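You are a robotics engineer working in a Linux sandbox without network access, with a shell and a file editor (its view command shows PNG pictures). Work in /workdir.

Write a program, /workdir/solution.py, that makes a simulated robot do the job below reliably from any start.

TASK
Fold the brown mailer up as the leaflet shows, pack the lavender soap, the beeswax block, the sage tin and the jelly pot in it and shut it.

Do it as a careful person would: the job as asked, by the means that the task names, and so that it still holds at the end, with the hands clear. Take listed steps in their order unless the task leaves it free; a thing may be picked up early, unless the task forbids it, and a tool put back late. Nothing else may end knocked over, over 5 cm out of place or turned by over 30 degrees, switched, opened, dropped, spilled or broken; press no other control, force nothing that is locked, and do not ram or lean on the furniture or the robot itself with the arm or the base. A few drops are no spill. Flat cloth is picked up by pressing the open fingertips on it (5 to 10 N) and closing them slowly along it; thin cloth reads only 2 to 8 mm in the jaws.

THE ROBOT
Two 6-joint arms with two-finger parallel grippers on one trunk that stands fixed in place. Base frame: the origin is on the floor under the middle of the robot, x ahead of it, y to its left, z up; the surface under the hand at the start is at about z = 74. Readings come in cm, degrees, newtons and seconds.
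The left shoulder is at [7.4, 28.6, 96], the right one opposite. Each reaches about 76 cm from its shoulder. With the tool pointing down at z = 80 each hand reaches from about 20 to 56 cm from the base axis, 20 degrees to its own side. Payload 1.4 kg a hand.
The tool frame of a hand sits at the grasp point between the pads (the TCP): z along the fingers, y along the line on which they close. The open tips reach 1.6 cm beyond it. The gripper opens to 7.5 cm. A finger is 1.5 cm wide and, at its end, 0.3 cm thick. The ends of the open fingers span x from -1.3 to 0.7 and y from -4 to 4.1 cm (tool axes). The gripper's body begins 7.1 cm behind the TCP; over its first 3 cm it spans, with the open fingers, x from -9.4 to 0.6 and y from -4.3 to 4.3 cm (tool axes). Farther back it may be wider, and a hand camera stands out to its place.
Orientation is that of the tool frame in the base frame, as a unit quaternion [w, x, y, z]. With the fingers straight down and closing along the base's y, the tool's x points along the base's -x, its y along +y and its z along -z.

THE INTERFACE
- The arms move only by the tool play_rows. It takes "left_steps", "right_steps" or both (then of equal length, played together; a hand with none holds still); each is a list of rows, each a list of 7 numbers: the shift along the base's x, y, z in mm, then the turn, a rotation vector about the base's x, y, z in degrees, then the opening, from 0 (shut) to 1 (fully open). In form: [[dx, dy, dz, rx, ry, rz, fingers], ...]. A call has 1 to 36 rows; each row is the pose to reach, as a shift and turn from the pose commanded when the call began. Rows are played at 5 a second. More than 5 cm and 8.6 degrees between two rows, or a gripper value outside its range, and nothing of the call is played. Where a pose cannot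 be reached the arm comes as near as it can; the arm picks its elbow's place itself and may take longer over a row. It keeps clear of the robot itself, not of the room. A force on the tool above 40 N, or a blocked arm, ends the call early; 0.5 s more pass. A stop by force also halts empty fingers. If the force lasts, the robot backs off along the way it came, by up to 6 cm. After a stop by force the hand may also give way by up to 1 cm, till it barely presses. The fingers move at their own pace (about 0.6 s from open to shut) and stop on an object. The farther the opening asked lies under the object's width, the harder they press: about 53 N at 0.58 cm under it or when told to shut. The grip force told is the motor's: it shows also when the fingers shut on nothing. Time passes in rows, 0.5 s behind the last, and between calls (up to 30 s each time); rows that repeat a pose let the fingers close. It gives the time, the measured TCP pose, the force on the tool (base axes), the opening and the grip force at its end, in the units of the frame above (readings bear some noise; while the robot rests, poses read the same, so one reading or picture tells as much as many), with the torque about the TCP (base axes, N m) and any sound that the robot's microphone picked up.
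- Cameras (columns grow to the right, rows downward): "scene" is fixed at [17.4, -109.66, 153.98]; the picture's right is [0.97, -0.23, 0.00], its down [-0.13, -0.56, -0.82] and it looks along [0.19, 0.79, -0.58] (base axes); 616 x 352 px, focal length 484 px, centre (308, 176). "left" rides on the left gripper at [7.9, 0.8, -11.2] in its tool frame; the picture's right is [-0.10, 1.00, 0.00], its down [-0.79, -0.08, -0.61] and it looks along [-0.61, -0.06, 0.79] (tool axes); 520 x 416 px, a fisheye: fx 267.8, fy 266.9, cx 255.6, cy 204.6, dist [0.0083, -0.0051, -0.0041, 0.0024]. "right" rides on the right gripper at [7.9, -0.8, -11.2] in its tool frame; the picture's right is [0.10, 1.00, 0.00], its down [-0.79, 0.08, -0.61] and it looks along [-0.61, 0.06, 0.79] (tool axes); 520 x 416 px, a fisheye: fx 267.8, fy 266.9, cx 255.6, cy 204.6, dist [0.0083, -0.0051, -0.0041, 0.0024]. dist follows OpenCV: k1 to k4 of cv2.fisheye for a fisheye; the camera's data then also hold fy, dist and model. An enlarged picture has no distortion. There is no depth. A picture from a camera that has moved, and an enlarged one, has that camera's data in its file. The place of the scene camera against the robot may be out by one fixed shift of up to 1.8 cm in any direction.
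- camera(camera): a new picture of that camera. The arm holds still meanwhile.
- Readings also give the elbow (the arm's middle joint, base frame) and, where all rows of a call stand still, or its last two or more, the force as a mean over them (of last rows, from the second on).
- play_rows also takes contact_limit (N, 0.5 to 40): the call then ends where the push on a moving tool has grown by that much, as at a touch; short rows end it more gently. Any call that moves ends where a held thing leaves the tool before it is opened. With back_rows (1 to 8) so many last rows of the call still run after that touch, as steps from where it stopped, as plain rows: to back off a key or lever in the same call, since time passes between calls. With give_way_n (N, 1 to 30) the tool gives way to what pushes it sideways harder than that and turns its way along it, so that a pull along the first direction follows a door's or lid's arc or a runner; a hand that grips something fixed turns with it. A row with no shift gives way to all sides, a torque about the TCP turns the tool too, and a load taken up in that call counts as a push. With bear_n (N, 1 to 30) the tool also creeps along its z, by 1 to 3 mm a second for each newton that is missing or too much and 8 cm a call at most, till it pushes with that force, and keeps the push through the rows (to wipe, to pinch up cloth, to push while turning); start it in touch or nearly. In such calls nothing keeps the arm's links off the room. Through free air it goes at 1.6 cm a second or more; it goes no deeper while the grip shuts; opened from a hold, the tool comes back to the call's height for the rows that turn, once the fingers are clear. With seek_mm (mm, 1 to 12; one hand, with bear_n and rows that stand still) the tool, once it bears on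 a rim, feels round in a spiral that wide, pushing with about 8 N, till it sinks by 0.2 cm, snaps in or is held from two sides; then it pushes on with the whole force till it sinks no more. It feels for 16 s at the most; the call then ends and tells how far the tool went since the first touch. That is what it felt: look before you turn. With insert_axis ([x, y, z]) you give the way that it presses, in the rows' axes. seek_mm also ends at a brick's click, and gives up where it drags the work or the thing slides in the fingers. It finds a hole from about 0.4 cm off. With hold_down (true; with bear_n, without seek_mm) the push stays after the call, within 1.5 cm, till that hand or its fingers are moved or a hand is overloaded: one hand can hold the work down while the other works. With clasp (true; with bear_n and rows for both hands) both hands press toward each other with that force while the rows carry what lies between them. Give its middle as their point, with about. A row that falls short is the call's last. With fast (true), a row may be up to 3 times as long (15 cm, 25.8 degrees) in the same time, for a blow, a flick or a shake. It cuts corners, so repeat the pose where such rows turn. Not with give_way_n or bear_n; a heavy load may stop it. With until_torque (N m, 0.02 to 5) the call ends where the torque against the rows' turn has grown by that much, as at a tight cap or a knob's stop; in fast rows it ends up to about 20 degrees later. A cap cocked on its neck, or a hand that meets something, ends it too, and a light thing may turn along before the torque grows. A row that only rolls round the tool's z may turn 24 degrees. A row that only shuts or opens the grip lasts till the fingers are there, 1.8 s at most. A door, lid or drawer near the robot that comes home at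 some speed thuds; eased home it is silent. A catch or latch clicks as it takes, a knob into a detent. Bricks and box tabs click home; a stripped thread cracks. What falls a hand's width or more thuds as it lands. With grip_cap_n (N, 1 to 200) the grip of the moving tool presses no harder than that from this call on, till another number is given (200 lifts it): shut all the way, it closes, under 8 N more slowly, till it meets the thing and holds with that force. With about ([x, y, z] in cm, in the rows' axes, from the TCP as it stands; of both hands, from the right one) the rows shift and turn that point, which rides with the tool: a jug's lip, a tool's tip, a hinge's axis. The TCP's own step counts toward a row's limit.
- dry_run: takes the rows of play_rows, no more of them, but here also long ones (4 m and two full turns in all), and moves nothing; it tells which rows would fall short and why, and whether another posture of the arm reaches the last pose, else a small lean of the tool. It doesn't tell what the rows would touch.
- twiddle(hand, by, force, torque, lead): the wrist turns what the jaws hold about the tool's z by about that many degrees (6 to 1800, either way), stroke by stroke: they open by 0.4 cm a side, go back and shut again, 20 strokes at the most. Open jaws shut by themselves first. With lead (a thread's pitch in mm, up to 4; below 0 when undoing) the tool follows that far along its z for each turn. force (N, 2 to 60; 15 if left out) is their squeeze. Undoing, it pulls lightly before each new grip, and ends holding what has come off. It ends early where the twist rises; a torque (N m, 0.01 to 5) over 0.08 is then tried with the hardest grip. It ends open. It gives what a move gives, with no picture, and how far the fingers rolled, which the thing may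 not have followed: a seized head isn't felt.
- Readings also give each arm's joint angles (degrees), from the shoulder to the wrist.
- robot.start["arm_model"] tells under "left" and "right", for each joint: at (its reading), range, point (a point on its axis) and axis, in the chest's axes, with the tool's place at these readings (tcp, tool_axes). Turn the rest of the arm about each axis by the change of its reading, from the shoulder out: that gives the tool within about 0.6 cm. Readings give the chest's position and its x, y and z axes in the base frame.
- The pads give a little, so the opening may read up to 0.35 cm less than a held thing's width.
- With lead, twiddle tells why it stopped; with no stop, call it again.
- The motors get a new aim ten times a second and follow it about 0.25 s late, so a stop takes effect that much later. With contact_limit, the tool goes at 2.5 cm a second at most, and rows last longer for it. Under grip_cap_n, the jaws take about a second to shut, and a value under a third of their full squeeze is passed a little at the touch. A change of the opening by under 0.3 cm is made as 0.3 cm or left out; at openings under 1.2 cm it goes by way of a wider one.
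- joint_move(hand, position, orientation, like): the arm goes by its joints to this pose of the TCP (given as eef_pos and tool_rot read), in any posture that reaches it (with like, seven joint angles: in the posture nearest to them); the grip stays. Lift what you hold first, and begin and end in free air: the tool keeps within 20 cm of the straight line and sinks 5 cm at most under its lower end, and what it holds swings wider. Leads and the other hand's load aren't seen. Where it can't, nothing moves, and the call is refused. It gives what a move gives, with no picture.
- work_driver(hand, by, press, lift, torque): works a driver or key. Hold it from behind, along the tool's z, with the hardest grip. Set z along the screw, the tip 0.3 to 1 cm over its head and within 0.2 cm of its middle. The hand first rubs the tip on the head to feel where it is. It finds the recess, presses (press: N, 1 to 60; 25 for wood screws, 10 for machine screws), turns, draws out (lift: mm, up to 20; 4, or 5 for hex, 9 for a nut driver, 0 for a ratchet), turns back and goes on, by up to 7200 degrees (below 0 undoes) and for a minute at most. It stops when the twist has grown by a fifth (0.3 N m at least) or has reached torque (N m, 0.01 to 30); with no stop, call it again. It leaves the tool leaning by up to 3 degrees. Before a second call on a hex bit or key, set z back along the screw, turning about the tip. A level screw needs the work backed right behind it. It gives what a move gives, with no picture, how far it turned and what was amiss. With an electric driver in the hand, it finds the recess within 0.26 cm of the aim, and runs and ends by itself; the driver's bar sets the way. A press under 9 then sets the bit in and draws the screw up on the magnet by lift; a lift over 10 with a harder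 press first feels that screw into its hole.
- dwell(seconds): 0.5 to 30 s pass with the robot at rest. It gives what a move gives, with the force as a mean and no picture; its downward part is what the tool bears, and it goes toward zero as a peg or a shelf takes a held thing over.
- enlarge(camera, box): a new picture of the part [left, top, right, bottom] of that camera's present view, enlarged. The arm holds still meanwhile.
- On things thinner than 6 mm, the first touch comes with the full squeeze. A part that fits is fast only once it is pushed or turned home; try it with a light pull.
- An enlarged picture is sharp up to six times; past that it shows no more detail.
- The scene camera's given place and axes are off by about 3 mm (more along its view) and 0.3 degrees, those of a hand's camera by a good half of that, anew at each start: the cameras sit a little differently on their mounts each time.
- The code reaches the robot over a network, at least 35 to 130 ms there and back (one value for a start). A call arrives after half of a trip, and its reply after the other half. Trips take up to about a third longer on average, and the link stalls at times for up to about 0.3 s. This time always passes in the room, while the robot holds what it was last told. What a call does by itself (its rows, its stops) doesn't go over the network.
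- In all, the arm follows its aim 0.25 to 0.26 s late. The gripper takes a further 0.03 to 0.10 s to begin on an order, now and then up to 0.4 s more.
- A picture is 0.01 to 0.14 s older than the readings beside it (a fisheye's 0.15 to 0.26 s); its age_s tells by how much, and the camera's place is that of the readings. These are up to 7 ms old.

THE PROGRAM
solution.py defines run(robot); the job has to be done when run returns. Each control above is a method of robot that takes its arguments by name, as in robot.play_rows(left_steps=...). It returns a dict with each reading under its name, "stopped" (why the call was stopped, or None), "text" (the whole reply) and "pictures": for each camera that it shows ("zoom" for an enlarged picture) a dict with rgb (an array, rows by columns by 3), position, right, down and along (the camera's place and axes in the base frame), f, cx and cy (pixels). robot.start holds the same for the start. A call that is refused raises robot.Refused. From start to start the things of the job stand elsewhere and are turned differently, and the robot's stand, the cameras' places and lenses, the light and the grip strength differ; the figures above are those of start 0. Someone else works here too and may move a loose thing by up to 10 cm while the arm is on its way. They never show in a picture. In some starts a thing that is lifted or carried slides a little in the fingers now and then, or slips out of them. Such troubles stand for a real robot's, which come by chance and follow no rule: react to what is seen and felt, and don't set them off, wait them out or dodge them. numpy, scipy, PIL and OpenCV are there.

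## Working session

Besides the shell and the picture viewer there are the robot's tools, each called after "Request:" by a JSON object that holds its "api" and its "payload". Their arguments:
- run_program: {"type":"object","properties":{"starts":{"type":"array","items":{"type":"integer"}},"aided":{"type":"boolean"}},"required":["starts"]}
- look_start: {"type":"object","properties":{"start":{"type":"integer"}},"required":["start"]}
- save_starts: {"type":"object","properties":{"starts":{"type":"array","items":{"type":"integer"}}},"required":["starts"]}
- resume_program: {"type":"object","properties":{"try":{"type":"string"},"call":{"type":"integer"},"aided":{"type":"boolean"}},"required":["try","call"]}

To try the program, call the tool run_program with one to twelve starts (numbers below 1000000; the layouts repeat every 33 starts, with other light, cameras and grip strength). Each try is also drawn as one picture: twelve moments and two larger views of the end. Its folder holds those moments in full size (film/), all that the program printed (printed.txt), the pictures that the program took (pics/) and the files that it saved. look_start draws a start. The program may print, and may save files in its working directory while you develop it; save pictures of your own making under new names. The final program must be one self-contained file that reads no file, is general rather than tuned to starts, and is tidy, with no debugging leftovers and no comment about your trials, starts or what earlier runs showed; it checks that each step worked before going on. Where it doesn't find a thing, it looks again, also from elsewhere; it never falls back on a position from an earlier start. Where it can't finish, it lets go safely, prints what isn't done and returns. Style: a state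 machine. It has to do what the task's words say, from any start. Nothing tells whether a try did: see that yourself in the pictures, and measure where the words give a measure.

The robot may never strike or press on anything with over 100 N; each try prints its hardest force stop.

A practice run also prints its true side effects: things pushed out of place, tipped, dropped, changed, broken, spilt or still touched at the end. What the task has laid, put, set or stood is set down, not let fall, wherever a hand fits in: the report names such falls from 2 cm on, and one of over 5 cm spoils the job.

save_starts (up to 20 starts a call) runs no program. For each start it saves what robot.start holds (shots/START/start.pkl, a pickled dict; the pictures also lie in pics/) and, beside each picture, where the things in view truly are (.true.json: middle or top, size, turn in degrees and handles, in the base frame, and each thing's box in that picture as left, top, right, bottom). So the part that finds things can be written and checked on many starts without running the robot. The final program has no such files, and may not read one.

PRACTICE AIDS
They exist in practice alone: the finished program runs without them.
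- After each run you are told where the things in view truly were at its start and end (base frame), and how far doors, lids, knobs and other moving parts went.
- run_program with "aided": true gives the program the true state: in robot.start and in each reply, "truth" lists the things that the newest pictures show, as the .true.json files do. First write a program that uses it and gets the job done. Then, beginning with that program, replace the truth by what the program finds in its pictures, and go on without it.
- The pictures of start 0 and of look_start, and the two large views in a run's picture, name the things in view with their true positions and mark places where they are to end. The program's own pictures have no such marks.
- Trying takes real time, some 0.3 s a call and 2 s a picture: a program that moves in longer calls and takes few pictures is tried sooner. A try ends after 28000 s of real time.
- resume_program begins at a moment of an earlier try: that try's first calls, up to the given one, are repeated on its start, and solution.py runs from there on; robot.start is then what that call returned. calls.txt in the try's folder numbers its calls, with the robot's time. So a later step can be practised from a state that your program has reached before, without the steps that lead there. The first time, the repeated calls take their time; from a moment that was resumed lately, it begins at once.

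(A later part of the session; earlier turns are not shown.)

```bash
cd /workdir/dev; cat src/c_fit.py src/d_world.py
```

```text
# ---------------------------------------------------------------- fitting the mailer to a picture

def make_edge_samples(step=0.45):
    """Points along the panels' outlines: panel, place in the blank, outward direction, panel beyond a crease."""
    index, places, outward = [], [], []
    for i, name in enumerate(NAMES):
        outline = PANELS[name][3]
        for a, b in zip(outline, np.roll(outline, -1, axis=0)):
            length = np.linalg.norm(b - a)
            if length < 0.7:
                continue
            n = np.array([b[1] - a[1], a[0] - b[0]]) / length
            if inside_outline(outline, ((a + b) / 2 + 0.02 * n)[None])[0]:
                n = -n
            for s in (np.arange(round(length / step)) + 0.5) / round(length / step):
                index.append(i)
                places.append(a + s * (b - a))
                outward.append(n)
    index, places, outward = np.array(index), np.array(places), np.array(outward)
    beyond = np.full(len(index), -1)
    for i, name in enumerate(NAMES):
        beyond[inside_outline(PANELS[name][3], places + 0.05 * outward)] = i
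    return index, np.c_[places, np.full(len(index), CARD / 2)], np.c_[outward, np.zeros(len(index))], beyond


EDGE_PANEL, EDGE_PLACE, EDGE_OUT, EDGE_BEYOND = make_edge_samples()


def first_hit(poses, origin, targets):
    """For rays from origin through targets: the nearest panel met, and where (1 = at the target)."""
    best, which = np.full(len(targets), np.inf), np.full(len(targets), -1)
    for i, name in enumerate(NAMES):
        back = inverse(poses[name])
        o = apply(back, origin)
        d = apply(back, targets) - o
        face = CARD if o[2] > CARD / 2 else 0.0
        s = (face - o[2]) / np.where(np.abs(d[:, 2]) < 1e-9, 1e-9, d[:, 2])
        hit = (s > 0) & (s < best)
        hit[hit] = inside_outline(PANELS[name][3], o[:2] + s[hit, None] * d[hit, :2])
        best[hit], which[hit] = s[hit], i
    return which, best


ANCESTORS = np.zeros((len(NAMES), len(NAMES)), bool)
for _i, _name in enumerate(NAMES):
    if PANELS[_name][0] is not None:
        ANCESTORS[_i] = ANCESTORS[NAMES.index(PANELS[_name][0])]
        ANCESTORS[_i, _i] = True


def dots(a, b):
    return np.einsum('ni,ni->n', a, b)


def subset(edges, which):
    return {key: values[which] for key, values in edges.items()}


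def sample(image, pixels):
    pixels = np.asarray(pixels, np.float32)
    return cv2.remap(image, pixels[..., 0], pixels[..., 1], cv2.INTER_LINEAR, borderMode=cv2.BORDER_REPLICATE)


def prepare(view):
    """Brightness and brownness of each pixel, and where the picture shows the robot or nothing."""
    if hasattr(view, 'features'):
        return
    rgb = cv2.GaussianBlur(view.rgb.astype(np.float32), (0, 0), 0.7)
    light = np.log(rgb.mean(axis=2) + 10)
    brown = np.log((rgb[..., 0] + 10) / (rgb[..., 2] + 10))
    bright = np.percentile(light, 85)
    lit = light > bright - 0.45
    view.white = np.percentile(brown[lit], 10)
    dark = ((light < bright - 0.75) & (brown < view.white + 0.2)) | (light < bright - 1.7)
    dark = cv2.morphologyEx(dark.astype(np.uint8), cv2.MORPH_OPEN, np.ones((5, 5), np.uint8))
    dark[[0, -1], :] = dark[:, [0, -1]] = 1
    view.hidden = cv2.dilate(dark, np.ones((5, 5), np.uint8))
    view.features = np.dstack([light, brown, view.hidden.astype(np.float32)])


def visible_edges(view, camera, angles):
    """The mailer's edges that a camera (its pose in the mailer's frame) should see."""
    poses = panel_poses(angles)
    all_poses = np.array([poses[n] for n in NAMES])
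    T = all_poses[EDGE_PANEL]
    eye = camera[:3, 3]
    middle = np.einsum('nij,nj->ni', T[:, :3, :3], EDGE_PLACE) + T[:, :3, 3]
    out = np.einsum('nij,nj->ni', T[:, :3, :3], EDGE_OUT)
    sight = eye - middle
    sight /= np.linalg.norm(sight, axis=1, keepdims=True)
    facing = dots(T[:, :3, 2], sight)
    face = T[:, :3, 2] * np.sign(facing)[:, None]
    crease = EDGE_BEYOND >= 0
    bent = dots(T[:, :3, 2], all_poses[EDGE_BEYOND, :3, 2]) < 0.9
    cut_seen = (dots(out, sight) > 0) & ~crease
    P = middle + face * np.where(cut_seen, -CARD / 2, CARD / 2)[:, None] - out * (crease & (facing > 0))[:, None] * CARD / 2
    to_camera = inverse(camera)
    Pc = apply(to_camera, P)
    pixel = view.project(Pc)
    i = np.flatnonzero((pixel > 3).all(axis=1) & (pixel < (view.width - 4, view.height - 4)).all(axis=1)
                       & (Pc[:, 2] > 1) & (np.abs(facing) > 0.07) & (bent | ~crease))
    own, _ = first_hit(poses, eye, middle[i] + face[i] * CARD / 2 - 0.2 * out[i])
    i = i[own == EDGE_PANEL[i]]
    tangent = view.project(apply(to_camera, P[i] + 0.05 * np.cross(face[i], out[i]))) - pixel[i]
    normal = np.c_[tangent[:, 1], -tangent[:, 0]] / np.linalg.norm(tangent, axis=1, keepdims=True)
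    normal *= np.sign(dots(normal, view.project(apply(to_camera, P[i] + 0.05 * out[i])) - pixel[i]))[:, None]
    behind, depth = first_hit(poses, eye, apply(camera, view.rays(pixel[i] + 4 * normal)))
    step = np.abs(dots(all_poses[behind, :3, 2], face[i])) < 0.9
    step |= ~crease[i] & (depth - np.linalg.norm(Pc[i], axis=1) > 1.5)
    edges = dict(panel=EDGE_PANEL[i], point=Pc[i], pixel=pixel[i], normal=normal, outline=behind < 0)
    return subset(edges, (behind < 0) | step)


def edge_slopes(view, camera, angles, edges):
    """Pixels by which each edge moves with the camera's pose and with the fold angles."""
    shifts = np.stack([view.project(edges['point'] + 0.01 * e) - edges['pixel'] for e in np.eye(3)], axis=2) / 0.01
    slope = np.einsum('ni,nij->nj', edges['normal'], shifts)
    poses, by_angle = panel_poses(angles), np.zeros((len(slope), len(NAMES)))
    for k, name in enumerate(NAMES):
        T = inverse(camera) @ poses[name]
        motion = np.cross(T[:3, :3] @ PANELS[name][2], edges['point'] - apply(T, PANELS[name][1]))
        by_angle[:, k] = ANCESTORS[edges['panel'], k] * dots(slope, motion) * np.pi / 180
    return np.c_[-slope, np.cross(slope, edges['point'])], by_angle


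def edge_strength(view, edges, reach):
    """How much the picture looks like each edge, at each whole pixel across it."""
    if not len(edges['pixel']):
        return np.zeros((0, 2 * reach + 1))
    offsets = np.arange(-reach - 3, reach + 4)
    line = edges['pixel'][:, None] + offsets[None, :, None] * edges['normal'][:, None]
    side = np.c_[edges['normal'][:, 1], -edges['normal'][:, 0]][:, None]
    profile = sum(sample(view.features, line + k * side) for k in (-1.5, 0, 1.5)) / 3
    fall = (profile[:, 1:-5] + profile[:, 2:-4] - profile[:, 4:-2] - profile[:, 5:-1]) / 2
    strength = np.where(edges['outline'][:, None], fall[..., 1] - 0.5 * fall[..., 0],
                        0.8 * np.abs(fall[..., 0]) + 0.4 * np.abs(fall[..., 1]))
    hidden = (profile[:, 1:-5, 2] + profile[:, 5:-1, 2]) > 0
    return np.where(hidden, 0.0, np.maximum(strength, 1e-3))


def trust_in(strength):
    return np.clip((strength - 0.06) / 0.12, 0, 1)


def agreement(view, camera, angles, reach=2):
    """Edges that the picture bears out count for a shape; those that it does not, against."""
    edges = visible_edges(view, camera, angles)
    s = edge_strength(view, edges, reach)
    found = trust_in((s * (1 - 0.04 * np.arange(-reach, reach + 1) ** 2)).max(axis=1, initial=0))
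    return ((found - np.where(edges['outline'], 0.45, 0.3)) * (s.min(axis=1, initial=1) > 0)).sum()


def best_camera_shift(view, edges, covariance):
    """The change of the camera's pose, drawn from its covariance, that best lays the outline on the picture."""
    random = np.random.default_rng(0)
    edges = subset(edges, slice(None, None, 1 + len(edges['pixel']) // 150))
    root, best = np.linalg.cholesky(covariance + 1e-9 * np.eye(6)), np.zeros((1, 6))
    for count, scale, blur in ((1500, 1.2, 5.0), (800, 0.4, 3.5), (500, 0.15, 2.0)):
        soft = cv2.GaussianBlur(view.features, (0, 0), blur)
        draws = np.vstack([best, best[random.integers(len(best), size=count)] + scale * random.normal(size=(count, 6))])
        shifts = draws @ root.T
        pixels = view.project(np.einsum('kni,kij->knj', edges['point'] - shifts[:, None, :3], Rot.from_rotvec(shifts[:, 3:]).as_matrix()))
        inner, outer = [sample(soft, pixels + k * 1.5 * blur * edges['normal']) for k in (-1, 1)]
        score = (np.clip(inner[..., 1] - outer[..., 1], -0.3, 0.3) * (inner[..., 2] + outer[..., 2] < 0.4)).sum(axis=1)
        best = draws[np.argsort(0.15 * (draws ** 2).sum(axis=1) - score)[:12]]
    return root @ best[0]


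# ---------------------------------------------------------------- what the robot believes

SIDES = ('left', 'right')
SIGN = {'left': 1, 'right': -1}
OTHER = {'left': 'right', 'right': 'left'}
OFFSET_SPREAD = np.array([0.6, 1.5, 2.5, 3.5, 2.0, 2.5])
PLAY_SPREAD = np.array([0.15, 0.3, 0.4, 0.55, 0.4, 0.75])
JOINT_FRICTION = np.array([0.18, 1.1, 0.7, 0.8, 0.7, 0.95])
JOINT_STIFFNESS = np.array([80.0, 80, 80, 10, 10, 10])
BOX, FOLDS = slice(36, 42), slice(42, 42 + len(NAMES))


def read_pose(reply, side):
    w, x, y, z = reply[side + '_tool_rot']
    return pose(Rot.from_quat([x, y, z, w]).as_matrix(), reply[side + '_eef_pos'])


class Belief:
    """Kalman estimate of each arm's errors (joint offsets, foot, tool, play in the
    gears), of the mailer's pose and of its fold angles."""

    def __init__(self, chains):
        self.chains = chains
        self.box = flat_pose(38, 0, 0)
        self.x = np.zeros(FOLDS.stop)
        arm = np.r_[OFFSET_SPREAD, [1.2] * 3, [0.3] * 3, PLAY_SPREAD]
        self.P = np.diag(np.r_[arm, arm, 20, 20, 0.02, 0.001, 0.001, 1.0, [0.2] * len(NAMES)] ** 2)
        for side in SIDES:
            q, _ = chains[side].solve(pose(turn(Z, -30 * SIGN[side]) @ np.diag([-1.0, 1, -1]), (35, 12 * SIGN[side], 85)))
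            J = self.arm_jacobian(side, q, self.tool(side, q)[:3, 3])[:3]
            self.P = np.linalg.inv(np.linalg.inv(self.P) + J.T @ J / 0.6 ** 2)

    def copy(self):
        other = object.__new__(Belief)
        other.chains, other.box, other.x, other.P = self.chains, self.box.copy(), self.x.copy(), self.P.copy()
        return other

    def errors(self, side):
        x = self.x[18 * SIDES.index(side):]
        return x[:6] + x[12:18], x[6:9], x[9:12]

    def tool(self, side, q):
        """Where the tool truly is at these joint readings."""
        joints, foot, tip = self.errors(side)
        return pose(p=foot) @ self.chains[side].forward(q + joints)[0] @ pose(p=tip)

    def joints_for(self, side, T, near):
        joints, foot, tip = self.errors(side)
        chain = self.chains[side]
        q, room = chain.solve(pose(p=-foot) @ T @ pose(p=-tip), None if near is None else near + joints)
        q = q - joints
        return q, room if room <= -90 else chain.room(q)

    def postures(self, side, poses):
        """The same for many poses at once."""
        joints, foot, tip = self.errors(side)
        chain = self.chains[side]
        Q, near = chain.postures(pose(p=-foot) @ poses @ pose(p=-tip))
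        return Q - joints, np.where(near, chain.room(Q - joints), -90.0)

    def arm_jacobian(self, side, q, point):
        """Shift and turn (base axes) of a point on the hand for each entry of the state."""
        joints, foot, _ = self.errors(side)
        T, points, axes = self.chains[side].forward(q + joints)
        J, k = np.zeros((6, len(self.x))), 18 * SIDES.index(side)
        J[:, k:k + 6] = J[:, k + 12:k + 18] = np.vstack([np.cross(axes, point - foot - points).T, axes.T]) * np.pi / 180
        J[:3, k + 6:k + 9] = np.eye(3)
        J[:3, k + 9:k + 12] = T[:3, :3]
        return J

    def camera(self, side, q, mount):
        """A hand camera's pose in the mailer's frame, and how it changes with the state."""
        C = self.tool(side, q) @ mount
        J = self.arm_jacobian(side, q, C[:3, 3])
        axes = self.box[:3, :3]
        J[:3, 36:39] = -axes
        J[:3, 39:42] = -np.cross(axes.T, C[:3, 3] - self.box[:3, 3]).T
        J[3:, 39:42] = -axes
        return inverse(self.box) @ C, np.vstack([C[:3, :3].T @ J[:3], C[:3, :3].T @ J[3:]])

    def shifted(self, dx):
        other = self.copy()
        other.x = self.x + dx
        other.x[BOX] = 0
        other.box = self.box @ twist(dx[BOX])
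        return other

    def measured(self, row, miss, spread):
        gain = self.P @ row / (row @ self.P @ row + spread ** 2)
        other = self.shifted(gain * miss)
        other.P = self.P - np.outer(gain, row @ self.P)
        return other

    @property
    def angles(self):
        return dict(zip(NAMES, self.x[FOLDS]))

    @property
    def doubts(self):
        return dict(zip(NAMES, np.sqrt(np.diag(self.P)[FOLDS])))

    def reset(self, i, spread):
        self.P[i, :] = self.P[:, i] = 0
        self.P[i, i] = spread ** 2

    def expect(self, name, angle, spread):
        i = FOLDS.start + NAMES.index(name)
        self.x[i] = angle
        self.reset(i, spread)

    def nudged(self, shift, degrees):
        """The mailer may have slid by about this much."""
        for i, spread in ((36, shift), (37, shift), (41, np.radians(degrees))):
            self.P[i, i] += spread ** 2

    def joints_moved(self, side, travel):
        """The play in a joint is taken up anew as it moves."""
        k = 18 * SIDES.index(side) + 12
        keep = np.ones(len(self.x))
        keep[k:k + 6] = np.exp(-np.abs(travel) / 6.0)
        self.x *= keep
        self.P = self.P * np.outer(keep, keep)
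        self.P[range(k, k + 6), range(k, k + 6)] += (1 - keep[k:k + 6] ** 2) * PLAY_SPREAD ** 2


def refine(prior, dx, shot, panels, reaches):
    """Draws the belief onto the edges of these panels; gives the change, its information and each panel's share of matched edges."""
    view, dx = shot['view'], dx.copy()
    information = total = np.linalg.inv(prior.P)
    matched, seen = np.zeros(len(NAMES)), np.zeros(len(NAMES))
    for reach in reaches:
        now = prior.shifted(dx)
        camera, by_state = now.camera(shot['side'], shot['q'], shot['mount'])
        edges = visible_edges(view, camera, now.angles)
        edges = subset(edges, panels[edges['panel']] & (edges['outline'] | (reach <= 4)))
        if len(edges['panel']) < 10:
            continue
        s = edge_strength(view, edges, reach)
        k = np.clip(s.argmax(axis=1), 1, 2 * reach - 1)
        n = np.arange(len(k))
        a, b, c = s[n, k - 1], s[n, k], s[n, k + 1]
        miss = k - reach + np.clip(0.5 * (a - c) / np.minimum(a - 2 * b + c, -1e-6), -1, 1)
        trust = trust_in(b) * (a > 0) * (c > 0)
        by_camera, by_angle = edge_slopes(view, camera, now.angles, edges)
        J = by_camera @ by_state
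        J[:, FOLDS] = by_angle
        step = np.zeros(len(dx))
        for scale in (reach, reach / 2, reach / 4):
            w = trust / (1 + ((miss - J @ step) / max(scale, 0.8)) ** 2) ** 2 / np.where(edges['outline'], 4, 16)
            total = information + J.T @ (w[:, None] * J)
            step = np.linalg.solve(total, J.T @ (w * miss) - information @ dx)
        dx += step
        matched = np.bincount(edges['panel'], trust * (np.abs(miss - J @ step) < 1.8), len(NAMES))
        seen = np.bincount(edges['panel'], s[:, reach] > 0, len(NAMES))
    return dx, total, matched, seen


def observe(prior, shot):
    """The belief after one picture, and the share of the mailer's edges that it found (None where too few are in view)."""
    view = shot['view']
    prepare(view)
    doubtful = np.sqrt(np.diag(prior.P)[FOLDS]) > 2.6
    sure = ~(ANCESTORS & doubtful).any(axis=1)
    dx = np.zeros(len(prior.x))
    camera, J = prior.camera(shot['side'], shot['q'], shot['mount'])
    edges = visible_edges(view, camera, prior.angles)
    edges = subset(edges, edges['outline'] & sure[edges['panel']])
    if len(edges['panel']) >= 15:
        S = J @ prior.P @ J.T
        by_camera, _ = edge_slopes(view, camera, prior.angles, edges)
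        if np.median(dots(by_camera @ S, by_camera)) > 4.0 ** 2:
            dx = prior.P @ J.T @ np.linalg.solve(S + np.diag([1e-4] * 3 + [1e-6] * 3), best_camera_shift(view, edges, S))
        dx = refine(prior, dx, shot, sure, (8, 5, 3))[0]
    now = prior.shifted(dx)
    camera, angles = now.camera(shot['side'], shot['q'], shot['mount'])[0], now.angles
    for k in np.flatnonzero(doubtful):
        name, mean, doubt = NAMES[k], prior.angles[NAMES[k]], prior.doubts[NAMES[k]]
        offsets = np.arange(0, min(2.7 * doubt, 100), 1.5 if ANCESTORS[:, k].sum() > 3 else 3.0)
        offsets = [d for d in np.r_[offsets, -offsets[1:]] if -25 < mean + d < 185]
        angles[name] = mean + max(offsets, key=lambda d: agreement(view, camera, {**angles, name: mean + d}) - 0.7 * (d / doubt) ** 2)
        dx[FOLDS.start + k] = angles[name] - mean
    panels = np.ones(len(NAMES), bool)
    for reaches in ((4, 3), (3, 3)):
        dx, total, matched, seen = refine(prior, dx, shot, panels, reaches)
        if reaches[0] == 4:
            share = matched.sum() / seen.sum() if seen.sum() >= 25 else None
            for k in np.flatnonzero(doubtful):
                if matched @ ANCESTORS[:, k] < 4 + 0.3 * seen @ ANCESTORS[:, k]:
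                    panels &= ~ANCESTORS[:, k]
                    dx[FOLDS.start + k] = 0
    if share is None or share < 0.35:
        return prior, share
    result = prior.shifted(dx)
    result.P = np.linalg.inv(total)
    return result, share
```

```bash
cd /workdir/dev; cat src/e_body.py src/f_plan.py
```

```text
# ---------------------------------------------------------------- moving the arms

OPEN = 7.5
TIP = 1.6


class Trouble(Exception):
    """A step did not go as it should."""


class Way:
    """A pose for a tool to pass, with its opening (None: as before) and the force (N) that its tip is to exert."""

    def __init__(self, T, grip=None, push=(0, 0, 0)):
        self.T, self.grip, self.push = T, grip, np.array(push, float)

    def carried(self, frame):
        return Way(frame @ self.T, self.grip, frame[:3, :3] @ self.push)


class Station:
    """Poses (mailer frame) among which a hand is to choose at one point of its way, and the mailer's folds there."""

    def __init__(self, poses, angles, grip=0.0, push=(0, 0, 0), spare=(), dislike=0.0, load=None):
        self.poses, self.angles, self.grip, self.push = np.array(poses), angles, grip, np.array(push, float)
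        self.spare, self.dislike, self.load = spare, dislike + np.zeros(len(poses)), load

    def way(self, i):
        return Way(self.poses[i], self.grip, self.push)


def make_attitudes():
    """Turns of a hand: fingers down or leaning by up to 70 degrees, rolled in steps of 20."""
    return np.array([turn(heading(towards + 90), -lean) @ turn(Z, back) @ np.diag([1.0, -1, -1])
                     for lean in range(0, 71, 10)
                     for towards in np.linspace(0, 360, max(1, round(36 * np.sin(np.radians(lean)))), endpoint=False)
                     for back in range(0, 360, 20)])


def touching(point, towards):
    """Poses, one for each attitude, in which the shut fingertips touch this point as they push towards a direction."""
    poses = np.tile(np.eye(4), (len(ATTITUDES), 1, 1))
    proud = np.abs(towards @ ATTITUDES[:, :, :2].transpose(1, 0, 2).reshape(3, -1)).reshape(-1, 2) @ (0.6, 0.3)
    poses[:, :3, :3] = ATTITUDES
    poses[:, :3, 3] = point - proud[:, None] * towards - TIP * ATTITUDES[:, :, 2]
    return poses


def ways(path):
    return [w if isinstance(w, Way) else Way(w) for w in (path if isinstance(path, list) else [path])]


class Arm:
    def __init__(self, side, chain, reply):
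        self.side, self.chain = side, chain
        self.read(reply)
        self.rest()
        self.grip = min(self.width, OPEN)

    def read(self, reply):
        self.read_pose = read_pose(reply, self.side)
        self.q, _ = self.chain.solve(self.read_pose, np.array(reply[self.side + '_joint angles'], float)[self.chain.used])
        self.width = reply[self.side + '_width']
        self.force = np.array(reply[self.side + '_force'], float)

    def rest(self):
        self.command, self.aim, self.lead, self.push = self.read_pose, self.q.copy(), np.zeros(6), np.zeros(3)
        self.arrivals = 0

    def braced(self, Q, push):
        """The joint angles to ask for, so that the soft joints stand at Q while the tip pushes."""
        R, p, points, axes = self.chain.forward_many(np.atleast_2d(Q))
        torque = np.cross(axes, (p + TIP * R[:, :, 2])[:, None] - points) @ push / 100
        return Q + np.degrees(torque / JOINT_STIFFNESS)

    def commanded(self, aim, lead, push):
        q = self.braced(aim, push)[0] + lead
        return self.chain.forward(np.clip(q, self.chain.range[:, 0] + 2.5, self.chain.range[:, 1] - 2.5))[0]

    def arrived(self):
        """After a long move through free air: works off any standing offset between command and reading."""
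        self.arrivals += 1
        due = self.chain.forward(self.aim - 0.15 * self.lead)[0]
        distance, angle = gap(due, self.read_pose)
        share = max(0.8 / self.arrivals, 0.25) * min(1.0, 2.0 / (distance + 0.01), 6.0 / (angle + 0.01))
        got = blend(due, self.read_pose, share)
        self.command = pose(self.command[:3, :3] @ due[:3, :3].T @ got[:3, :3], self.command[:3, 3] + got[:3, 3] - due[:3, 3])


class Body:
    """The two arms, moved by where their tools truly are."""

    def __init__(self, robot):
        self.robot = robot
        chains = make_chains(robot.start)
        self.arms = {side: Arm(side, chains[side], robot.start) for side in SIDES}
        self.belief = Belief(chains)

    def tool(self, side):
        return self.belief.tool(side, self.arms[side].q)

    def aimed(self, side):
        return self.belief.tool(side, self.arms[side].aim)

    def take(self, reply):
        for side, arm in self.arms.items():
            before = arm.q
            arm.read(reply)
            self.belief.joints_moved(side, arm.q - before)
        self.reply = reply

    def play(self, plans, **options):
        """Plays rows of (joint aim, lead against friction, push, opening) for one or both arms."""
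        for first in range(0, len(next(iter(plans.values()))), 36):
            steps, asked = {}, {}
            for side, plan in plans.items():
                arm = self.arms[side]
                asked[side] = [(arm.commanded(*row[:3]), *row) for row in plan[first:first + 36]]
                steps[side + '_steps'] = [[*(10 * (T[:3, 3] - arm.command[:3, 3])).tolist(),
                                           *np.degrees(rotvec(T[:3, :3] @ arm.command[:3, :3].T)).tolist(),
                                           float(np.clip(grip / OPEN, 0, 1))] for T, _, _, _, grip in asked[side]]
            reply = self.robot.play_rows(**steps, **options)
            self.take(reply)
            short = dict(re.findall(r'(left|right) hand out of reach.*?row (\d+)', reply['text']))
            last = min(map(int, short.values()), default=0) - 1
            for side in plans:
                arm = self.arms[side]
                arm.command, arm.aim, arm.lead, arm.push, arm.grip = asked[side][last]
                if reply['stopped'] or side in short:
                    arm.rest()
            if reply['stopped'] or short:
                return False
        return True

    def move(self, paths, speed=2.5, hold=0, ramp=3.0, leading=0.85, **options):
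        """Takes the tools along their ways (base frame), the two in step; speed is in cm a row."""
        paths = {side: [Way(self.aimed(side), self.arms[side].grip, self.arms[side].push)] + ways(path) for side, path in paths.items()}
        legs = max(len(path) for path in paths.values()) - 1
        counts = np.ones(legs, int)
        for path in paths.values():
            path += [path[-1]] * (legs + 1 - len(path))
            for i, (a, b) in enumerate(zip(path, path[1:])):
                distance, angle = gap(a.T, b.T)
                strain = np.linalg.norm(b.push - a.push)
                counts[i] = max(counts[i], 1 + int(max(distance / speed, angle / min(6.0, 4 * speed)) + strain / ramp))
        plans = {side: [] for side in paths}
        for side, path in paths.items():
            arm = self.arms[side]
            q, lead, grip = arm.aim, arm.lead, arm.grip
            for a, b, count in zip(path, path[1:], counts):
                before, grip = grip, grip if b.grip is None else b.grip
                for s in np.arange(1, count + 1) / count:
                    aim, room = self.belief.joints_for(side, blend(a.T, b.T, s), q)
                    if room < 1.0:
                        raise Trouble(f'the {side} hand cannot reach {np.round(b.T[:3, 3], 1)}')
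                    lead = np.clip(lead + np.clip(3 * (aim - q), -0.6, 0.6), -leading * JOINT_FRICTION, leading * JOINT_FRICTION)
                    q = aim
                    plans[side].append((q, lead, a.push + s * (b.push - a.push), before + s * (grip - before)))
            plans[side] += [plans[side][-1]] * hold
        return self.play(plans, **options)

    def balls(self, side):
        centres, radii = arm_balls(self.belief, side, self.arms[side].q, self.arms[side].width)
        return centres[0], radii

    def posture(self, side, T):
        q, room = self.belief.joints_for(side, T, None)
        if room < 1.0:
            q, room = self.belief.joints_for(side, T, self.arms[side].aim)
        if room < 1.0:
            raise Trouble(f'the {side} hand cannot reach {np.round(T[:3, 3], 1)}')
        return q

    def travel(self, side, way, cloud, load=None):
        """Takes one tool through free air to a pose, around the mailer and a cloud of other things."""
        arm, way = self.arms[side], ways(way)[0]
        grip = arm.grip if way.grip is None else way.grip
        cloud = np.vstack([cloud, mailer_points(self.belief.box, self.belief.angles)])
        route = Route(self.belief, side, max(grip, arm.width), cloud, self.balls(OTHER[side]), load)
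        path = route.find(arm.aim, self.posture(side, way.T))
        if path is None:
            raise Trouble(f'no free way for the {side} hand to {np.round(way.T[:3, 3], 1)}')
        plan, lead = [], arm.lead
        for a, b in zip(path, path[1:]):
            poses = [arm.chain.forward(a + s * (b - a))[0] for s in np.linspace(0, 1, 9)]
            distance, angle = 8 * np.max([gap(A, B) for A, B in zip(poses, poses[1:])], axis=0)
            count = 1 + int(max(distance / 2.6, angle / 6.0))
            for s in np.arange(1, count + 1) / count:
                lead = np.clip(lead + np.clip(3 * (b - a) / count, -0.6, 0.6), -0.85 * JOINT_FRICTION, 0.85 * JOINT_FRICTION)
                plan.append((a + s * (b - a), lead, np.zeros(3)))
            if len(path) > 2:
                plan.append(plan[-1])
        grips = np.linspace(arm.grip, grip, len(plan) + 1)[1:]
        done = self.play({side: [(*row, g) for row, g in zip(plan, grips)]})
        if done and len(plan) > 5:
            arm.arrived()
        return done

    def awkwardness(self, side, station, cloud):
        """For each pose of a station, a cost that grows as it nears the joints' ends, the things, the robot or the other arm."""
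        arm, other, box = self.arms[side], self.arms[OTHER[side]], self.belief.box
        Q, room = self.belief.postures(side, box @ station.poses)
        braced = arm.braced(Q, box[:3, :3] @ station.push)
        room = np.minimum(room, arm.chain.room(braced) + 2)
        cost = np.full(len(Q), np.inf)
        i = np.flatnonzero((room > 3) & np.isfinite(station.dislike))
        if not len(i):
            return cost
        centres, radii = arm_balls(self.belief, side, Q[i], station.grip, station.load)
        need = room_needed(station.grip, len(radii))
        panels = [name for name in NAMES if name not in station.spare]
        tree = cKDTree(np.vstack([cloud, mailer_points(box, station.angles, panels)]))
        k = need > 0
        free = np.minimum(tree.query(centres[:, k], distance_upper_bound=9.0)[0] - CARD / 2, centres[:, k, 2] - TABLE)
        cost[i] = penalty(room[i] / 14) + penalty(((free - radii[k]) / need[k]).min(axis=1)) + station.dislike[i]
        keep = cost[i] < cost.min() + 6
        i, k = i[keep], radii > 0.9
        others, other_radii = arm_balls(self.belief, OTHER[side], np.vstack([other.q, other.braced(other.aim, other.push)]), other.width)
        apart, plate = np.inf, np.inf
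        for mine, theirs in zip((centres[keep], arm_balls(self.belief, side, braced[i], station.grip, station.load)[0]), others):
            apart = np.minimum(apart, room_between(mine[:, k], radii[k], theirs[other_radii > 0.9], other_radii[other_radii > 0.9]))
            plate = np.minimum(plate, room_to_plate(mine, radii))
        total = np.full(len(Q), np.inf)
        total[i] = cost[i] + penalty((apart - 1.5) / 3) + penalty((plate - 1) / 2)
        return total

    def choose(self, side, stations, cloud, stiffness=0.004):
        """One pose of each station, with the least awkwardness and turning in all (with no stiffness: the same one of each).
        Gives their indices and the greatest awkwardness."""
        costs = [self.awkwardness(side, station, cloud) for station in stations]
        if stiffness is None:
            best = [int(np.argmin(np.sum(costs, axis=0)))] * len(stations)
            return best, max(cost[best[0]] for cost in costs)
        usable = [np.argsort(cost)[:min(500, np.isfinite(cost).sum())] for cost in costs]
        if not all(len(i) for i in usable):
            return None, np.inf
        quats = [Rot.from_matrix(station.poses[i, :3, :3]).as_quat() for station, i in zip(stations, usable)]
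        total, came = costs[0][usable[0]], []
        for k in range(1, len(stations)):
            turned = 2 * np.degrees(np.arccos(np.minimum(np.abs(quats[k - 1] @ quats[k].T), 1)))
            paths = total[:, None] + stiffness * turned ** 2 / 4
            came.append(paths.argmin(axis=0))
            total = paths.min(axis=0) + costs[k][usable[k]]
        chain = [int(total.argmin())]
        for step in reversed(came):
            chain.insert(0, step[chain[0]])
        best = [i[k] for i, k in zip(usable, chain)]
        return best, max(cost[i] for cost, i in zip(costs, best))

    def settle(self, sides, within=0.12, tries=3):
        """Works off what joint friction has left between aim and reading; in free air only."""
        for _ in range(tries):
            plans = {}
            for side in sides:
                arm = self.arms[side]
                distance, angle = gap(self.tool(side), self.aimed(side))
                if distance > within or angle > 10 * within:
                    miss = arm.aim - arm.q
                    pull = arm.lead + miss
                    back = (miss * pull < 0.25 * JOINT_FRICTION * np.abs(miss)) & (np.abs(miss) > 0.15)
                    lead = np.where(back, np.sign(miss) * 0.7 * JOINT_FRICTION, arm.lead + 0.9 * miss)
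                    plans[side] = [(arm.aim, np.clip(lead, -2.5 * JOINT_FRICTION, 2.5 * JOINT_FRICTION), arm.push, arm.grip)]
            if not plans:
                return
            self.play(plans)

    def felt(self, side, height):
        """The lowest corner of the fingertips rests on something of this height."""
        arm = self.arms[side]
        corners = apply(self.tool(side), [(x, y * (arm.width / 2 + t), TIP) for x in (-0.6, 0.6) for y in (-1, 1) for t in (0, 0.3)])
        lowest = corners[corners[:, 2].argmin()]
        miss = height - lowest[2]
        if abs(miss) < 1.0:
            self.belief = self.belief.measured(self.belief.arm_jacobian(side, arm.q, lowest)[2], miss, 0.05)
        return miss

    def shoot(self, side):
        view = View(self.robot.camera(camera=side)['pictures'][side])
        arm = self.arms[side]
        return dict(side=side, view=view, q=arm.q.copy(), mount=inverse(arm.read_pose) @ view.read_pose, width=arm.width)

    def look(self, side):
        shot = self.shoot(side)
        self.belief, support = observe(self.belief, shot)
        return support


def hand(tip, along, back):
    """Tool pose with the fingers' ends at tip, pointing along, the camera's side towards back."""
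    z = unit(along)
    x = unit(np.asarray(back, float) - z * np.dot(back, z))
    return pose(np.array([x, np.cross(z, x), z]).T, np.asarray(tip, float) - TIP * z)


def heading(degrees):
    return np.array([np.cos(np.radians(degrees)), np.sin(np.radians(degrees)), 0.0])


def leaning(towards, degrees):
    """Finger direction: down, leaning by degrees towards a heading."""
    return heading(towards) * np.sin(np.radians(degrees)) - Z * np.cos(np.radians(degrees))


ATTITUDES = make_attitudes()


# ---------------------------------------------------------------- keeping clear of things

PLATE_FRONT, PLATE_TOP = 15.0, 90.5
BLADE = ((1.2, -0.5, 0.4), (0.0, -1.5, 0.55), (-1.5, -2.8, 1.0), (-3.0, -4.0, 1.5), (-4.4, -5.4, 2.1), (-5.6, -8.2, 2.3))


def hand_balls(width):
    """Balls (x, y, z, radius; tool frame) that fill the hand, the fingers first."""
    fingers = [(x, s * min(width / 2 + t / 2, 4.3 - t / 2), z, max(t / 2, 0.3))
               for z, far, t in BLADE for s in (1, -1)
               for x in np.linspace(0.65 - max(t / 2, 0.3), far, 2 + int(-far / 1.8))]
    body = [(x, y, -7.55, 1.25) for x in (-8.3, -5.7, -3.1, -0.5) for y in (-3.2, -1.1, 1.1, 3.2)]
    wrist = [(-4.45, 0, z, 3.2) for z in (-11.0, -14.5, -18.0)]
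    camera = [(7.9, 0, -11.2, 2.2), (4.5, 0, -11.3, 1.0), (2.5, 0, -11.3, 1.0), (0, 0, -11.3, 1.5)]
    return np.array(fingers + body + wrist + camera), len(fingers)


def arm_balls(belief, side, Q, width, load=None):
    """Centres (postures, balls, 3) and radii of the balls that fill hand and forearm."""
    joints, foot, tip = belief.errors(side)
    R, p, points, axes = belief.chains[side].forward_many(np.atleast_2d(Q) + joints)
    balls, _ = hand_balls(width)
    if load is not None:
        balls = np.vstack([balls, load])
    s = np.linspace(0, 1, 6)[None, :, None]
    centres = np.concatenate([np.einsum('nij,mj->nmi', R, balls[:, :3] + tip) + p[:, None],
                              points[:, 2:3] * (1 - s) + points[:, 3:4] * s,
                              points[:, 4:5] + np.array([0.0, 3.8])[:, None] * axes[:, 4:5]], axis=1) + foot
    return centres, np.r_[balls[:, 3], 6.5, 6.5, 6.0, 5.2, 4.4, 4.4, 3.8, 4.3]


def room_needed(width, count):
    """Room (cm) that each of an arm's balls should keep from the things; none for the fingertips."""
    balls, _ = hand_balls(width)
    away = np.hypot(balls[:, 0], TIP - balls[:, 2])
    return np.r_[np.where(away < 2.0, 0.0, np.minimum(0.13 * away, 1.3)), np.full(count - len(balls), 1.5)]


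def penalty(ratio):
    """Small where there is more room than needed (ratio 1), steep where there is none."""
    return np.exp(np.minimum(3 * (0.5 - ratio), 8))


def make_panel_points(step=0.7):
    grid = np.stack(np.meshgrid(np.arange(-13, 31, step), np.arange(-24, 24, step)), -1).reshape(-1, 2)
    points = {}
    for i, name in enumerate(NAMES):
        inner = grid[inside_outline(PANELS[name][3], grid)]
        points[name] = np.vstack([np.c_[inner, np.full(len(inner), CARD / 2)], EDGE_PLACE[EDGE_PANEL == i]])
    return points


PANEL_POINTS = make_panel_points()


def mailer_points(box, angles, names=NAMES):
    poses = panel_poses(angles)
    return np.vstack([apply(box @ poses[name], PANEL_POINTS[name]) for name in names])


def room_to_plate(centres, radii):
    beyond = np.maximum(centres[..., [0, 2]] - (PLATE_FRONT, PLATE_TOP), 0)
    return (np.linalg.norm(beyond, axis=-1) - radii).min(axis=-1)


def room_between(centres, radii, others, other_radii):
    d = np.linalg.norm(centres[..., :, None, :] - others[..., None, :, :], axis=-1)
    return (d - radii[:, None] - other_radii).min(axis=(-1, -2))


class Route:
    """Finds a way in joint space that keeps one arm off the table, the robot and a cloud of points."""

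    def __init__(self, belief, side, width, cloud, other, load=None):
        self.belief, self.side, self.width, self.load = belief, side, width, load
        self.tree, self.other = cKDTree(cloud), other
        self.range = belief.chains[side].range + (6, -6)
        self.random = np.random.default_rng(0)

    def room(self, Q):
        """Per posture: room (cm) to the things, the table, the robot's plate and the other arm."""
        centres, radii = arm_balls(self.belief, self.side, Q, self.width, self.load)
        things = (self.tree.query(centres, distance_upper_bound=12.0)[0] - radii).min(axis=1)
        table = (centres[..., 2] - radii).min(axis=1) - TABLE
        return np.c_[things, table, room_to_plate(centres, radii), room_between(centres, radii, *self.other)]

    def free(self, a, b):
        count = 2 + int(np.abs(b - a) @ (0.9, 0.9, 0.8, 0.5, 0.4, 0.25) / 1.2)
        Q = a + np.linspace(0, 1, count)[:, None] * (b - a)
        need = np.tile((2.2, 2.0, 1.0, 3.5), (count, 1))
        for end, room in self.ends:
            away = np.abs(Q - end) @ (0.7, 0.7, 0.6, 0.4, 0.3, 0.15)
            need = np.minimum(need, room - 0.25 + 0.12 * np.maximum(away[:, None] - 3, 0))
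        return (self.room(Q[::4]) >= need[::4]).all() and (self.room(Q) >= need).all()

    def find(self, start, goal):
        self.ends = list(zip((start, goal), self.room(np.array([start, goal]))))
        if self.free(start, goal):
            return [start, goal]
        trees = [[[start]], [[goal]]]
        for attempt in range(700):
            mine, theirs = trees[attempt % 2], trees[1 - attempt % 2]
            spread = np.array([14, 14, 16, 18, 18, 20]) * min(0.4 + attempt / 60, 2.0)
            aim = start + self.random.random() * (goal - start) + spread * self.random.normal(size=6)
            aim = np.clip(aim, *self.range.T)
            branch = min(mine, key=lambda path: np.abs(path[-1] - aim).sum())
            reach = np.abs(aim - branch[-1]).max()
            aim = branch[-1] + (aim - branch[-1]) * min(1.0, self.random.uniform(4, 40) / reach)
            if not self.free(branch[-1], aim):
                continue
            mine.append(branch + [aim])
            for path in sorted(theirs, key=lambda path: np.abs(path[-1] - aim).sum())[:2]:
                if self.free(aim, path[-1]):
                    whole = mine[-1] + path[::-1]
                    return self.shortened(whole if attempt % 2 == 0 else whole[::-1])
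        return None

    def shortened(self, path):
        for _ in range(2):
            path = [a + s * (b - a) for a, b in zip(path, path[1:]) for s in (0, 0.5)] + [path[-1]]
            short, i = [path[0]], 0
            while i < len(path) - 1:
                i = next((j for j in range(len(path) - 1, i + 1, -1) if self.free(path[i], path[j])), i + 1)
                short.append(path[i])
            path = short
        return path
```

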